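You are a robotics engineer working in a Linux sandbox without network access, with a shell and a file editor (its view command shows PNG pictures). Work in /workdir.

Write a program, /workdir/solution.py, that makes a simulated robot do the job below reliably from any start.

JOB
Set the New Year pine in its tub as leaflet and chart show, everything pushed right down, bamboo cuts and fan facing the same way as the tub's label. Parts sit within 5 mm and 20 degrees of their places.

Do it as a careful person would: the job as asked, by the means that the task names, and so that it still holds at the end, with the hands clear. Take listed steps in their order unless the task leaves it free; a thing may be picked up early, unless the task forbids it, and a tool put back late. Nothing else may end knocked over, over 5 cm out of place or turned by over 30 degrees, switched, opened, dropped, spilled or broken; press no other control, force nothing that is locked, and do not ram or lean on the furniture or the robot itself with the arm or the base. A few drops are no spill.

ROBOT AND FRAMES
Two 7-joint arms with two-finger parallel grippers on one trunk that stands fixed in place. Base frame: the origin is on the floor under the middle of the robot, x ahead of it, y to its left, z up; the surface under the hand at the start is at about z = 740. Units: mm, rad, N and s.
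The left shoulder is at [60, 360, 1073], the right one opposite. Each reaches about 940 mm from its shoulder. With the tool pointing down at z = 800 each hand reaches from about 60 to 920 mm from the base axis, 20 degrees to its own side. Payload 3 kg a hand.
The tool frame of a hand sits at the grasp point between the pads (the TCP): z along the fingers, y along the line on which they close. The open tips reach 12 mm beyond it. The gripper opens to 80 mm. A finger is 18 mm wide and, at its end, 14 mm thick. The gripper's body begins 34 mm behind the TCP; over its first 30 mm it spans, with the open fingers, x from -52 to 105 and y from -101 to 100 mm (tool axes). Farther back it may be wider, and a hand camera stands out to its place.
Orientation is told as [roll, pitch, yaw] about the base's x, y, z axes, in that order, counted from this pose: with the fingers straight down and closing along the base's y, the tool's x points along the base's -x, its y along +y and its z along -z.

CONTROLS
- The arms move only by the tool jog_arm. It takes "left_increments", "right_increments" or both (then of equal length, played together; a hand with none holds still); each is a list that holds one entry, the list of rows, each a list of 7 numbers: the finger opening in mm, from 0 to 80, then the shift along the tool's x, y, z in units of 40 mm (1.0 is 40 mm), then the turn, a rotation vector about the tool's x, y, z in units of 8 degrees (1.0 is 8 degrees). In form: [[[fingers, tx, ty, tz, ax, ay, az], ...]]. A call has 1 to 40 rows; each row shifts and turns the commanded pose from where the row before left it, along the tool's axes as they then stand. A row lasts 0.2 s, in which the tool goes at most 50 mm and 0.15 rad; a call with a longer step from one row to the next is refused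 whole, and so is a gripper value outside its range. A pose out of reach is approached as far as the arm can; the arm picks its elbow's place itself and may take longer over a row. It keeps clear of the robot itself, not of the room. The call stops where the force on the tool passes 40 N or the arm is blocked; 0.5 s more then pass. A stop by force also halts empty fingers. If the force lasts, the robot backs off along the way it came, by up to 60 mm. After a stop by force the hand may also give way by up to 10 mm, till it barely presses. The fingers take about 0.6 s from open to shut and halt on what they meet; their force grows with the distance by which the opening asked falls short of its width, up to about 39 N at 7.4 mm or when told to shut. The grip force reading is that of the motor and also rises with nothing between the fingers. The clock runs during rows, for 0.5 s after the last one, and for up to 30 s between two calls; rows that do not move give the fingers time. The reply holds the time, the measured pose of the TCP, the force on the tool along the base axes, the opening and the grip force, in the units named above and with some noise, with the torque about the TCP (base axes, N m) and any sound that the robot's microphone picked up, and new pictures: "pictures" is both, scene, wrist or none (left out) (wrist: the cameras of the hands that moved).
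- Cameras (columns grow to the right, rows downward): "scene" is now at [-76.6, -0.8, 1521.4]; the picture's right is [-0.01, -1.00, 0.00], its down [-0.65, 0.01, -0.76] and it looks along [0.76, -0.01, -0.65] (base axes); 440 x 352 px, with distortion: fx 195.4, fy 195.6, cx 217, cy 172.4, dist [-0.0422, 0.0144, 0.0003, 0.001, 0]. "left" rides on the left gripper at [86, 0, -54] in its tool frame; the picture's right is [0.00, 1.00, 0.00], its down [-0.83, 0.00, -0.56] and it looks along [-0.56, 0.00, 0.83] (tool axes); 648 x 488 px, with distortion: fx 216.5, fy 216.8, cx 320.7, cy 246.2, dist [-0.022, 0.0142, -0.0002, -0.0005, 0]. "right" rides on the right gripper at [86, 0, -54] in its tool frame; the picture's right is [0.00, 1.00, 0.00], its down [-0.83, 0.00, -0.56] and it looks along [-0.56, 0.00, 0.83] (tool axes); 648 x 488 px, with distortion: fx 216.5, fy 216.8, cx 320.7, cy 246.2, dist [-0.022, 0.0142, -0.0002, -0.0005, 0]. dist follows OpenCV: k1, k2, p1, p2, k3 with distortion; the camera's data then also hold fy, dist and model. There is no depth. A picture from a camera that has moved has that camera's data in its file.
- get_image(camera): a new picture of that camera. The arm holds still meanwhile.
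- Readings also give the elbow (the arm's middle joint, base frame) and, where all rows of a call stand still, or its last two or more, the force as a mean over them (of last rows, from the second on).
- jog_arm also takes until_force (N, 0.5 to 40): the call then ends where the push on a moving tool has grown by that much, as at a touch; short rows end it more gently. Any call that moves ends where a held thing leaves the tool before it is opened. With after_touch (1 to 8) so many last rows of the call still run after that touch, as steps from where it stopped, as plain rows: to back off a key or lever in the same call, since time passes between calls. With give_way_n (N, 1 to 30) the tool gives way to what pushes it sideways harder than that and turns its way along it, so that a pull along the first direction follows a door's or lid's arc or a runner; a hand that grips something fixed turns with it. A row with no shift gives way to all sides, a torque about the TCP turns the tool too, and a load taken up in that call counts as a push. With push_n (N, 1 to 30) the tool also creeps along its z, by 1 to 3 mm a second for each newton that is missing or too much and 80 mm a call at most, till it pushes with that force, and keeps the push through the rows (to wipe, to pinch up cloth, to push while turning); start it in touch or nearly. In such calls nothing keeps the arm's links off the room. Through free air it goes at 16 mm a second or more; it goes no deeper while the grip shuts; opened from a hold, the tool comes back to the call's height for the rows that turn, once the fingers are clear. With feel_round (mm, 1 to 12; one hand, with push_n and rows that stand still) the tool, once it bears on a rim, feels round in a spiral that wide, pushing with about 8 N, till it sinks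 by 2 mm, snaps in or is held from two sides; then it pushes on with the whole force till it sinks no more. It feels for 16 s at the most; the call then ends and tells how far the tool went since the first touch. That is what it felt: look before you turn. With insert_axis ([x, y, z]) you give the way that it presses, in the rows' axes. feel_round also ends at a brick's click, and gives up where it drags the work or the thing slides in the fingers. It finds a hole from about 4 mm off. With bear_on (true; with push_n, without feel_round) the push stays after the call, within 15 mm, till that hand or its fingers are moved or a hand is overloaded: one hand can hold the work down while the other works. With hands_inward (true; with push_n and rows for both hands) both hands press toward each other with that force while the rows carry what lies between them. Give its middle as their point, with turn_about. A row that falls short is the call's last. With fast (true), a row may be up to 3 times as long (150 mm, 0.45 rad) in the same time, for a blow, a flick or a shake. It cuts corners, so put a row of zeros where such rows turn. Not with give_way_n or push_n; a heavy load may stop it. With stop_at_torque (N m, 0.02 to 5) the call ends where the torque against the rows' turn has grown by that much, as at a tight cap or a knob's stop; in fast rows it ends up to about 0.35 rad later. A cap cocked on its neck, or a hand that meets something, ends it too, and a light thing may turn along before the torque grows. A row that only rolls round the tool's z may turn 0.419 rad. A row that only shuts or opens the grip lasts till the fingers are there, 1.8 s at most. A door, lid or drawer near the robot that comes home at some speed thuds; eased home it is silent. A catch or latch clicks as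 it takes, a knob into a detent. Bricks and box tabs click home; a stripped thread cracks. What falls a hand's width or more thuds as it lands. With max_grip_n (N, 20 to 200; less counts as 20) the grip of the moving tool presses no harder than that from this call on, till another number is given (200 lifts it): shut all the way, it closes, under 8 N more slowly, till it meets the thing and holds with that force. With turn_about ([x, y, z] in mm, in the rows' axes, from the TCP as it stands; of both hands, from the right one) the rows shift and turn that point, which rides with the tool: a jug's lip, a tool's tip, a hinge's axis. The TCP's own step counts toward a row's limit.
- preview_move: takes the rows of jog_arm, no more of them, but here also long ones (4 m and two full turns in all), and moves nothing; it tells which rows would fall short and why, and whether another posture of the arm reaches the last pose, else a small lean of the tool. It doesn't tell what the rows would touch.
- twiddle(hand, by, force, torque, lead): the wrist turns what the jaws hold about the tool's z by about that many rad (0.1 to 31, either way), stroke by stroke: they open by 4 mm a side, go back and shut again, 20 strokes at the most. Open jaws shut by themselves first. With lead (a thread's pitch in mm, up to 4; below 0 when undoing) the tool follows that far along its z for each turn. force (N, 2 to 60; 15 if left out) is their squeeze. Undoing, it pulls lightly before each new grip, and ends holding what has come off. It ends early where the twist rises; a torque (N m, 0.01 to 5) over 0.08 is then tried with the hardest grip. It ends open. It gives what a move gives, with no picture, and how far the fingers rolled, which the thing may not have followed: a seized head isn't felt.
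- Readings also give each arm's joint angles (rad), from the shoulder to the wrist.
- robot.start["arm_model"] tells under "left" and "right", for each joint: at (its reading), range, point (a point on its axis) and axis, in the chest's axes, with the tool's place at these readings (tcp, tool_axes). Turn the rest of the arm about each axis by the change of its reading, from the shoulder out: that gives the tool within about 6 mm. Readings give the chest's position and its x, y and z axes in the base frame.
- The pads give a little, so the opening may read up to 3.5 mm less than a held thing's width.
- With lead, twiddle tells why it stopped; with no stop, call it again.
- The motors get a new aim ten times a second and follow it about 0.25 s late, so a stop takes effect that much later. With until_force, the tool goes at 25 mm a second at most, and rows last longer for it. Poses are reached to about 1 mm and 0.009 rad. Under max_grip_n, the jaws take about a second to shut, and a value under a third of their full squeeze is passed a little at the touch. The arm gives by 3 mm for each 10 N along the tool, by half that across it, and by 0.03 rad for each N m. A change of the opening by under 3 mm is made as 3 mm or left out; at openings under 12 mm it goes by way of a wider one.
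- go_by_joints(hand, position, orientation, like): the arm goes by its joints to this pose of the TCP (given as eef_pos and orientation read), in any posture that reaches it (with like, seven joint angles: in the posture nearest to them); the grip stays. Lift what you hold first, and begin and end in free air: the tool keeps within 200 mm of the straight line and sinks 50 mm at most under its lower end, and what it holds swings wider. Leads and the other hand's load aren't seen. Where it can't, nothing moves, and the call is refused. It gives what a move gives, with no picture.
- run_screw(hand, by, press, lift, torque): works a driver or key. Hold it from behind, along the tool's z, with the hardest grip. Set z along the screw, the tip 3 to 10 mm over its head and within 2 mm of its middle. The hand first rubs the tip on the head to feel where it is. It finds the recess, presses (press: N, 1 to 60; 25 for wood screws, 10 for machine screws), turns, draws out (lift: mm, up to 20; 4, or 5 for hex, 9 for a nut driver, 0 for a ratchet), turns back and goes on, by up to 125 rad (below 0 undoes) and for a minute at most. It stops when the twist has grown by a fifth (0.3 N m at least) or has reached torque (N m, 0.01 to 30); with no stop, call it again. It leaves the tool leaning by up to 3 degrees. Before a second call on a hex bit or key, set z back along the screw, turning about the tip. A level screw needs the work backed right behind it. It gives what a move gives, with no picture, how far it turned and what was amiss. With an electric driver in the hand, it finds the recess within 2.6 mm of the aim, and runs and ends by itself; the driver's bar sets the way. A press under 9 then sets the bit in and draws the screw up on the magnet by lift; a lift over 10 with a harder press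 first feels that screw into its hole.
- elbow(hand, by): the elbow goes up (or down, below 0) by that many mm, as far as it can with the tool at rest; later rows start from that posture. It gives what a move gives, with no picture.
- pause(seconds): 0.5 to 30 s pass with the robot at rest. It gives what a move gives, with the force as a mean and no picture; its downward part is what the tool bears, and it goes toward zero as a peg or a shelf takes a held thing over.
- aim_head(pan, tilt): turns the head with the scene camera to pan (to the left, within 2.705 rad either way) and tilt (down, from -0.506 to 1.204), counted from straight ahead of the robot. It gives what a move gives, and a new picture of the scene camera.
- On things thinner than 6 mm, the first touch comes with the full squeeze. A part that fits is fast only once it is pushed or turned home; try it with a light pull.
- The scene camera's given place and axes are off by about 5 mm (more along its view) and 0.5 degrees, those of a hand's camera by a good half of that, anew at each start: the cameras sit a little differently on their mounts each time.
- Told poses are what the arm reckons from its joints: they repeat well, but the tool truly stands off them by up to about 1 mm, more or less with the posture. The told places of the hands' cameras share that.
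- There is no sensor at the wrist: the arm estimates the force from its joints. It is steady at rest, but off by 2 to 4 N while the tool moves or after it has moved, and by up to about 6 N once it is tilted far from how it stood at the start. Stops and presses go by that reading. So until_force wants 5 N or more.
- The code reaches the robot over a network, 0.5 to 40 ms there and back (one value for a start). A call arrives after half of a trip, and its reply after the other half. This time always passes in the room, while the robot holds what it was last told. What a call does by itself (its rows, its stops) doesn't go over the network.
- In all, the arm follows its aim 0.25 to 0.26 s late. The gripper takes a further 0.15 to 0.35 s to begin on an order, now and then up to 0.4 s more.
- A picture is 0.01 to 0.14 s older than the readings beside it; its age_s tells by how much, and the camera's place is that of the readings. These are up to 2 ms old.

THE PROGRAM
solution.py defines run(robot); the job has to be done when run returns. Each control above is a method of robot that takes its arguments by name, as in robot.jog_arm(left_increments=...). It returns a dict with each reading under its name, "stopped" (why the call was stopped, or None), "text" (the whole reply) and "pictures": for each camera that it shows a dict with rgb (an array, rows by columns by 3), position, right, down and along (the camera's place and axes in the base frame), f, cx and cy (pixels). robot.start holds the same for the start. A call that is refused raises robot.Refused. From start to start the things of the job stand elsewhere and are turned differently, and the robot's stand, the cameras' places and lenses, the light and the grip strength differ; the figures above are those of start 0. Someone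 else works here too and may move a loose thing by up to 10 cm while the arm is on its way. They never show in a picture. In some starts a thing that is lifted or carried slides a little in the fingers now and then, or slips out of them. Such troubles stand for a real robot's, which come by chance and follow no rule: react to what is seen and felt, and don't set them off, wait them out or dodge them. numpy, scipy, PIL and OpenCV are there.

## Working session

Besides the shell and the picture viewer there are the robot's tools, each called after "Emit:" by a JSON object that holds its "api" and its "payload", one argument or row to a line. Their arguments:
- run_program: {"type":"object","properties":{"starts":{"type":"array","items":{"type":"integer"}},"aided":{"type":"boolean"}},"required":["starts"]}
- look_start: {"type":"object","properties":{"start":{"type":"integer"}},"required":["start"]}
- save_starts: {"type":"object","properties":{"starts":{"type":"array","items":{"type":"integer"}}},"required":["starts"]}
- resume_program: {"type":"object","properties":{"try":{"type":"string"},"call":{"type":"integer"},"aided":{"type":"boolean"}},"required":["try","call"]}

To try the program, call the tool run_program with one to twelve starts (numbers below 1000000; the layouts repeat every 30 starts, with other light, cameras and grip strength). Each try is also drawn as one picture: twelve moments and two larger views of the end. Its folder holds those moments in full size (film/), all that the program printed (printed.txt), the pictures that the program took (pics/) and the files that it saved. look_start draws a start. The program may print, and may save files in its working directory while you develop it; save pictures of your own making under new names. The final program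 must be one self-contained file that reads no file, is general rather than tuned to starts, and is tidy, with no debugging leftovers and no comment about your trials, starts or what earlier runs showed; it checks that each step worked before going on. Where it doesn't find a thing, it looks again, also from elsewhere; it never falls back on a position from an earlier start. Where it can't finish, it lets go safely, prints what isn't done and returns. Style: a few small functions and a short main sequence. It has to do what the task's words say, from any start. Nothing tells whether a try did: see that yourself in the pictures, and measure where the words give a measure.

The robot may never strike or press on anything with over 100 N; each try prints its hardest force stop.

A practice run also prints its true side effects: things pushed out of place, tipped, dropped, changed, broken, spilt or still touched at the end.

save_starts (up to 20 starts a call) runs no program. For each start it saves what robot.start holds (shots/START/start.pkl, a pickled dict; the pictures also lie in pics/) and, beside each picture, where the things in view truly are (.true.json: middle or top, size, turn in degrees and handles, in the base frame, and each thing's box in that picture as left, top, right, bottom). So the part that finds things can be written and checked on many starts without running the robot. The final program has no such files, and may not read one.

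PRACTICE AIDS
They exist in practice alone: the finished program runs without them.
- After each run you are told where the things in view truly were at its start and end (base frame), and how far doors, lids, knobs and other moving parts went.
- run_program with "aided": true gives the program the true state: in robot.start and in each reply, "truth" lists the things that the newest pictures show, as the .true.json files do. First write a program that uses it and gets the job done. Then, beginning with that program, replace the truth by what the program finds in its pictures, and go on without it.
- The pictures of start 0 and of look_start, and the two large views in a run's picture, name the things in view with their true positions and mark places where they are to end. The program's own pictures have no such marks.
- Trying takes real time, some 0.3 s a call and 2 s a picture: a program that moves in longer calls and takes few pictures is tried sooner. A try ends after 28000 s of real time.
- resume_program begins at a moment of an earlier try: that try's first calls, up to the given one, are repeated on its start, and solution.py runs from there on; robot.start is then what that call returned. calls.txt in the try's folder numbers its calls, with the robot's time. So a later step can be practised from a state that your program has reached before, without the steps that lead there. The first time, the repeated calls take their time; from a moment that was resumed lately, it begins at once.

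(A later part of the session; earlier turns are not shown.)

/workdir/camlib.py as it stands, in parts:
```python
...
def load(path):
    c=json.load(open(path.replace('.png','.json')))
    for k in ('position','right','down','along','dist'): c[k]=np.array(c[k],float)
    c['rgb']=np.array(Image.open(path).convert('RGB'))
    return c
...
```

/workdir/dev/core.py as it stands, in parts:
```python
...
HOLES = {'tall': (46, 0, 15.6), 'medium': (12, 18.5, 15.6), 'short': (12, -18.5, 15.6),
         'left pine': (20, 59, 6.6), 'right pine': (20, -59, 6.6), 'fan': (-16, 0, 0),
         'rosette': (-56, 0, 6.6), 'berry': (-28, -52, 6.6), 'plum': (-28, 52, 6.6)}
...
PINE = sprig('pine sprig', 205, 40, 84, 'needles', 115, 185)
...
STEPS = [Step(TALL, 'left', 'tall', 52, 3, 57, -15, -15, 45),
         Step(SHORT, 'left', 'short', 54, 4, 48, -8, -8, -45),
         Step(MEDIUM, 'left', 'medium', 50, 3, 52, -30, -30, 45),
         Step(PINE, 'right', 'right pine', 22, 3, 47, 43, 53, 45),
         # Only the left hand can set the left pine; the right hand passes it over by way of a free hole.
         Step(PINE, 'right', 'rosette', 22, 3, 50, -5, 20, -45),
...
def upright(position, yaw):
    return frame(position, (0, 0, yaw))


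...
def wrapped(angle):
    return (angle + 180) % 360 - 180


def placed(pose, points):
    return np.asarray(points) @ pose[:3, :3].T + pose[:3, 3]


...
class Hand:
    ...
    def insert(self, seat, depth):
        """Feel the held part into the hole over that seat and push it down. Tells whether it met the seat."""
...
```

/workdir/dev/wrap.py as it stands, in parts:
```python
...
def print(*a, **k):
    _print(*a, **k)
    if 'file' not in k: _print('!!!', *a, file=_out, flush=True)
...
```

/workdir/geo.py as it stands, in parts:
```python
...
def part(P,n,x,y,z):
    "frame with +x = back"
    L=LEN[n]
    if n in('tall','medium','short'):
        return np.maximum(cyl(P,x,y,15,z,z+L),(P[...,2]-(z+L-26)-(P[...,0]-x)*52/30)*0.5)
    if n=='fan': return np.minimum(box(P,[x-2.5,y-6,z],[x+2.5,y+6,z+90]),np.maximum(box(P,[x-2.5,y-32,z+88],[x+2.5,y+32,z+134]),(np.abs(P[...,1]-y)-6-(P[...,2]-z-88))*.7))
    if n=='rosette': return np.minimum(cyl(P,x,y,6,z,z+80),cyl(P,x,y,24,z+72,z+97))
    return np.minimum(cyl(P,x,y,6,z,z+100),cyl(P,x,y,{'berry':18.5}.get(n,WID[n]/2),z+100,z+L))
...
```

View /workdir/runs/039_start250/film.png

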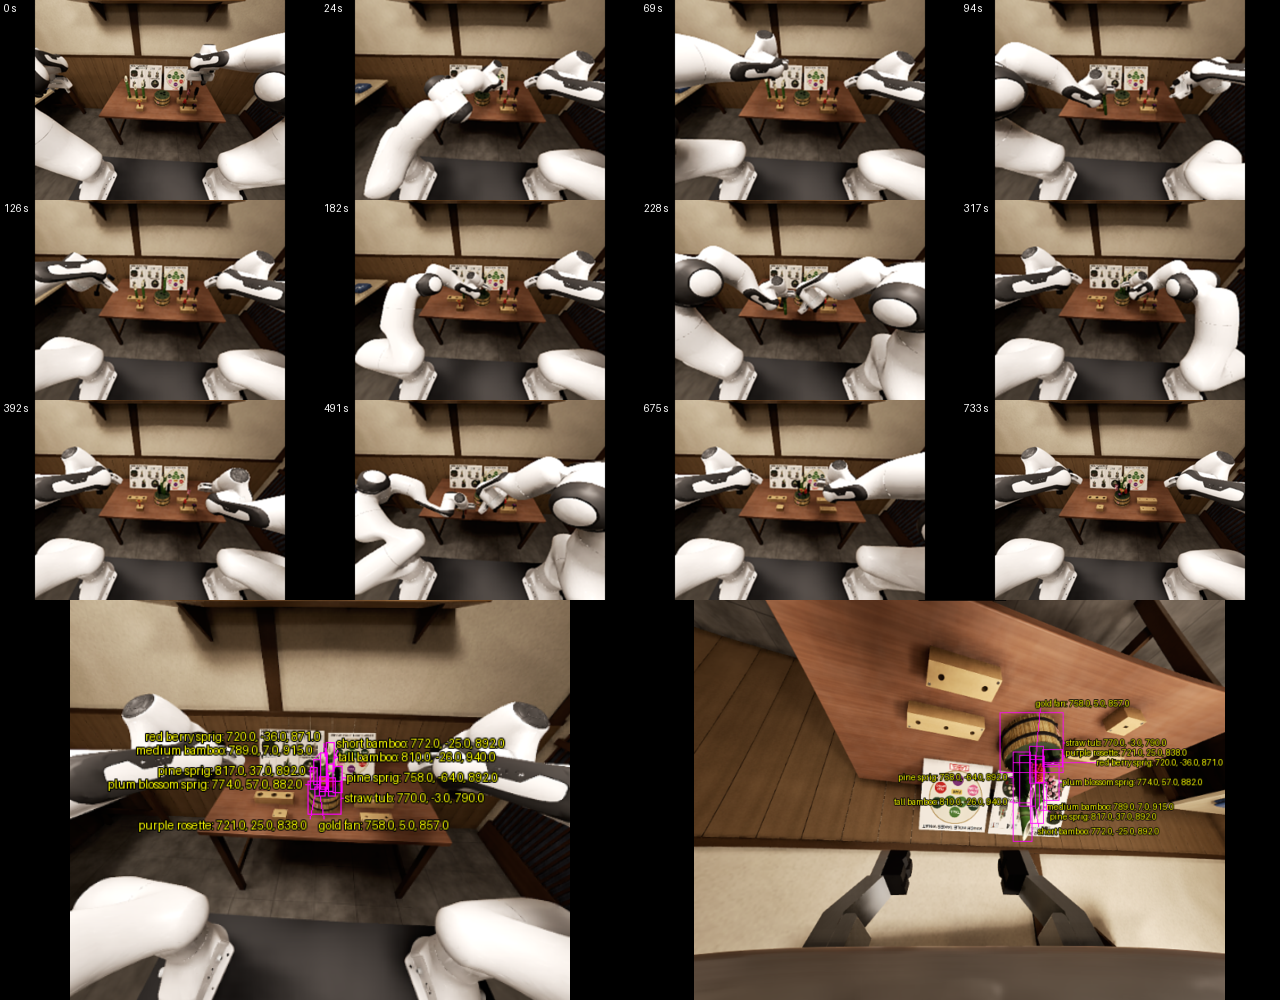

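```bash
cd /workdir && cat > dev/g4.py <<'E'
import sys,glob,pickle,numpy as np
sys.path.insert(0,'dev')
from core import *
np.set_printoptions(suppress=True,precision=1,linewidth=200)
R={}
for run in sorted(glob.glob('runs/03[1-9]_*')+glob.glob('runs/04*')):
    try: L,E=pickle.load(open(run+'/log.pkl','rb'))
    except Exception: continue
    T=[l['truth'] for l in L if l['truth']]
    if not T: continue
    last={}; pines=[]
    for tr in T:
        for t in tr: last[t['name']]=t
        p=[t for t in tr if t['name']=='pine sprig']
        if len(p)==2: pines=p
    tub=last['straw tub']
    for st in STEPS:
        if st.hole=='rosette' and st.part is PINE: continue
        seat=placed(upright((*tub['centre'][:2],790),tub['yaw']+90),(*HOLES[st.hole][:2],st.part.length/2))
        t=min(pines,key=lambda t:norm(t['centre']-seat)) if st.part is PINE else last[st.part.name]
        d=t['centre']-seat
        if norm(d)<15: R.setdefault(st.hole,[]).append((norm(d),t['tilt'],d[2],wrapped(t['yaw']-tub['yaw']),run[5:]))
for h,v in R.items():
    a=np.array([x[:4] for x in v]); v.sort(reverse=True)
    print(h,len(v),'d pct',np.percentile(a[:,0],[50,90,100]),'tilt max',a[:,1].max(),'z',a[:,2].min(),a[:,2].max(),'yaw',np.percentile(a[:,3],[5,50,95]),[(round(x[0],1),x[1],x[4]) for x in v[:3]])
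E
python dev/g4.py
```

```text
tall 64 d pct [0.9 1.3 1.8] tilt max 0.0 z 0.0 0.0 yaw [-3.8 -1.   1.8] [(np.float64(1.8), 0, '039_start251'), (np.float64(1.7), 0, '033_start187'), (np.float64(1.5), 0, '036_start197')]
short 56 d pct [1.  1.5 1.8] tilt max 0.0 z -0.5 -0.5 yaw [-2.2  0.   4.2] [(np.float64(1.8), 0, '032_start139'), (np.float64(1.7), 0, '038_start217'), (np.float64(1.7), 0, '031_start133')]
medium 55 d pct [0.8 1.3 1.6] tilt max 0.0 z 0.0 0.0 yaw [-2.3  0.   5.6] [(np.float64(1.6), 0, '037_start199'), (np.float64(1.5), 0, '038_start218'), (np.float64(1.5), 0, '035_start188')]
right pine 57 d pct [1.5 3.5 4.6] tilt max 4.0 z -0.5 0.5 yaw [ 9. 10. 11.] [(np.float64(4.6), 3, '038_start215'), (np.float64(4.5), 3, '037_start211'), (np.float64(4.4), 3, '037_start212')]
left pine 51 d pct [1.4 3.5 4.4] tilt max 3.0 z -0.5 0.5 yaw [-29.5  -6.    9. ] [(np.float64(4.4), 3, '031_start135'), (np.float64(3.8), 3, '032_start152'), (np.float64(3.6), 2, '035_start192')]
fan 58 d pct [1.1 1.8 2.4] tilt max 2.0 z 0.0 0.0 yaw [-1.  0.  0.] [(np.float64(2.4), 2, '033_start186'), (np.float64(2.3), 2, '032_start138'), (np.float64(2.0), 1, '037_start198')]
rosette 49 d pct [1.1 1.7 2. ] tilt max 3.0 z -0.5 0.5 yaw [-17.4 -10.   -7.4] [(np.float64(2.0), 0, '032_start150'), (np.float64(2.0), 0, '032_start138'), (np.float64(1.9), 3, '035_start188')]
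berry 51 d pct [1.3 2.  3.2] tilt max 3.0 z -0.5 0.5 yaw [-56.   8.  18.] [(np.float64(3.2), 2, '033_start181'), (np.float64(3.0), 2, '039_start240'), (np.float64(3.0), 2, '033_start182')]
plum 48 d pct [1.4 2.6 3.1] tilt max 3.0 z -0.5 0.5 yaw [-2.6  7.   7.6] [(np.float64(3.1), 2, '039_start246'), (np.float64(3.0), 2, '038_start219'), (np.float64(2.9), 3, '039_start247')]
```

```bash
cd /workdir && cat > dev/g5.py <<'E'
import sys,glob,pickle,numpy as np
sys.path.insert(0,'dev')
from core import *
from PIL import Image, ImageDraw
np.set_printoptions(suppress=True,precision=1,linewidth=200)
R={}
for run in sorted(glob.glob('runs/02[2-9]_*')+glob.glob('runs/03[1-9]_*')):
    try: L,E=pickle.load(open(run+'/log.pkl','rb'))
    except Exception: continue
    T=[l['truth'] for l in L if l['truth']]
    if not T: continue
    last={}; pines=[]
    for tr in T:
        for t in tr: last[t['name']]=t
        p=[t for t in tr if t['name']=='pine sprig']
        if len(p)==2: pines=p
    tub=last['straw tub']; TT=upright((*tub['centre'][:2],790),tub['yaw']+90)
    for st in (STEPS[3],STEPS[5],STEPS[9],STEPS[8]):
        seat=placed(TT,(*HOLES[st.hole][:2],st.part.length/2))
        t=min(pines,key=lambda t:norm(t['centre']-seat)) if st.part is PINE else last[st.part.name]
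        d=TT[:3,:3].T@(t['centre']-seat)
        if norm(d)<15: R.setdefault(st.hole,[]).append((*d[:2],t['tilt']))
im=Image.new('RGB',(1280,330),'white'); D=ImageDraw.Draw(im)
for k,(h,v) in enumerate(R.items()):
    cx,cy=160+320*k,170; D.ellipse([cx-125,cy-125,cx+125,cy+125],outline='red'); D.line([cx-140,cy,cx+140,cy],'gray'); D.line([cx,cy-140,cx,cy+140],'gray'); D.text((cx-140,5),h,'black')
    for x,y,t in v: D.text((cx-y*25-3,cy-x*25-5),str(t),['green','green','blue','red','red'][int(t)])
    v=np.array(v); print(h,len(v),'upright mean',v[v[:,2]==0][:,:2].mean(0),np.bincount(v[:,2].astype(int)))
im.save('/tmp/g5.png')
E
python dev/g5.py
```

```text
right pine 75 upright mean [ 0.  -0.1] [50  8  9  7  1]
left pine 69 upright mean [ 0.1 -0.1] [42  6 17  4]
plum 66 upright mean [-0.3 -0.4] [40  9 16  1]
berry 69 upright mean [ 0.  -0.3] [58  0 10  1]
```

View /tmp/g5.png

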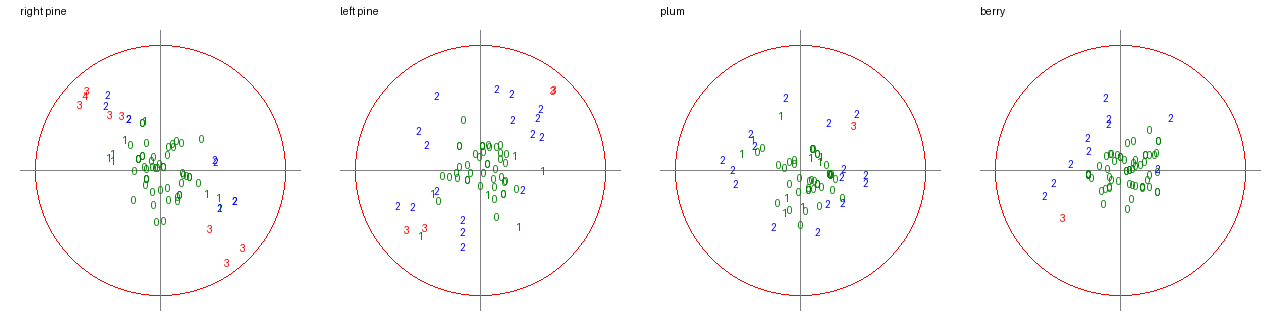

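```bash
cd /workdir; awk 'length>120{print NR": "length": "$0}' dev/core.py; python -m pyflakes dev/core.py 2>&1 | head; wc dev/core.py
```

```text
32: 137: HAND_PLAN = [(0, y, 34, 20) for y in np.linspace(-82, 82, 9)] + [(-40, 0, 45, 18), (92, 0, 48, 21), (0, 0, 105, 49), (-45, -45, 112, 34)]
41: 123:            'pink': (-0.35, 0.05, 4.9), 'red': (-1.45, -0.2, 3.35), 'purple': (-0.72, 0.5, 3.5), 'gold': (-0.28, -0.9, 4.9),
55: 126:     return Part(name, length, width, shaft, 6, (7, 0.45, 0.45), (1, 0, 0), [('stem', 42, shaft - 10, 6), (*crown, width / 2)])
63: 121: # neighbours it heads `pick` to the left of the part's x and `place` to the left of the tub's x, and it looks at the hole
199: 123:     outlines(x) gives, for each image, pairs of pixels that point clockwise round the dark area. spread is x's likely size.
214: 133:             return np.concatenate([trust * miss / (1 + (6 * miss / reach) ** 2) ** 0.25 for miss, trust in misses(x)] + [x / spread])
228: 123:         pairs.append([x, y, 0] + (radius * ring if radius else [3.1, 6.6, 0] * ring / np.abs(ring).max(-1, keepdims=True)))
245: 125:             return resemblance(views, planted[hole], plan.reshape(-1, 3) - HOLE_DEPTH * UP, in_tub=True).reshape(light.shape)
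289: 123:             lanes = [(-half / 2, 0.5), (half / 2, 0.5)] + [(-half - 4, -0.4), (half + 4, -0.4)] * (half > 0 and not in_tub)
295: 127:     """How well the best place about that y resembles the standing part, and its foot; of two alike, the one nearer the tub."""
296: 126:     feet = grid(np.arange(540, 900, 3.0), y + np.arange(-210, 211, 3.0), tub[2, 3] - TUB_HEIGHT + HOLDER_FLOOR).reshape(-1, 3)
328: 138:     section = part.radius * np.c_[np.cos(turns), np.sin(turns)] if part.radius else np.array([(2.5, 6), (2.5, -6), (-2.5, -6), (-2.5, 6)])
341: 125:     """The part's pose, shifted and leant about the pivot's height till its shaft fits the views, and the shares that fit."""
353: 123:     """The fan's pose, turned the way it faces: the print on its leaf looks alike from all sides only in its true plane."""
362: 123:     """How well the bamboo's green ends at a level foot and a slanting cut, with the best turn and shift along its axis."""
410: 121:         camera[:3, :3] = Rotation.from_matrix(np.transpose([picture[k] for k in ('right', 'down', 'along')])).as_matrix()
431: 124:             steps += [(*shift @ frame(turn=turn * k / count)[:3, :3] / count / 40, *turn / count / 8) for k in range(count)]
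478: 121:         self.move(middle @ upright((0, 0, 0), self.twist(middle) - (self.twist(self.pose) + self.twist(pose)) / 2), pose)
485: 123:         discs = np.array([(*placed(tool, (x, y, -z)), radius) for x, y, z, radius in HAND_PLAN + fingers] + wrist)[:, None]
500: 125:         position, angles = pose[:3, 3].tolist(), Rotation.from_matrix((pose @ FINGERS_DOWN)[:3, :3]).as_euler('xyz').tolist()
503: 126:                 return self.read(self.robot.go_by_joints(hand=self.side, position=position, orientation=angles, like=posture))
509: 127:         return [self.look(self.camera_at((x, y + shift, z), -shift / 8, 60)) for shift in self.sign * np.array([100, 0, -100])]
513: 121:         return [self.look(self.camera_at((490 + 100 * (k % 2), y * self.sign, height), 0, 90)) for k, y in enumerate(ys)]
541: 121:         """Grip the lying part from above, as squarely and as near its middle as there is room, tilted about its axis."""
548: 130:                 grasps.append((min(room, 20) - abs(height - 0.6 * part.length) / 15 - abs(skew) / 2, height, skew, width, square))
645: 122:         views = [hand.look(hand.camera_at(placed(upright(middle, yaw * hand.sign), (-back, 0, up)), yaw * hand.sign, dip))
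646: 125:                  for yaw, dip, back, up in ((-50, 55, 130, 175), (-25, 88, 110, 190), (30, 55, 130, 175), (0, 45, 200, 130))]
660: 122:         """The rough pose of the step's part, and the depth to which it is sunk. Later attempts also search the middle."""
682: 121:         if part in BAMBOOS and part is not max(BAMBOOS, key=lambda kind: resemblance(views, kind, pose[None, :3, 3])[0]):
710: 131:         return np.array([(*self.tub[:3, 3], TUB_RADIUS + 8)] + [(*foot + part.length * UP, part.width / 2) for part, foot in feet])
751: 124:         """Hold the part over the table's front, where both cameras see its foot, and measure how it sits in the fingers."""
759: 125:         fits = [fit_shaft([view, side_view], part, hand.pose @ hand.held @ frame(-slide * UP), (0, min(part.shaft - 20, 80)),
772: 129:         tub, _, _ = fit_tub([view], self.tub, [hole for hole in HOLES if hole not in self.planted], (2, 2, 0.01, 0.3), (8, 4, 2))
802: 133:             score, yaw, _ = fit_cut(views, part, seat, 90, 7) if part in BAMBOOS else (self.presence(views, {step.hole: part}), 0, 0)
python3.13: No module named pyflakes
  885  6028 46370 dev/core.py
```

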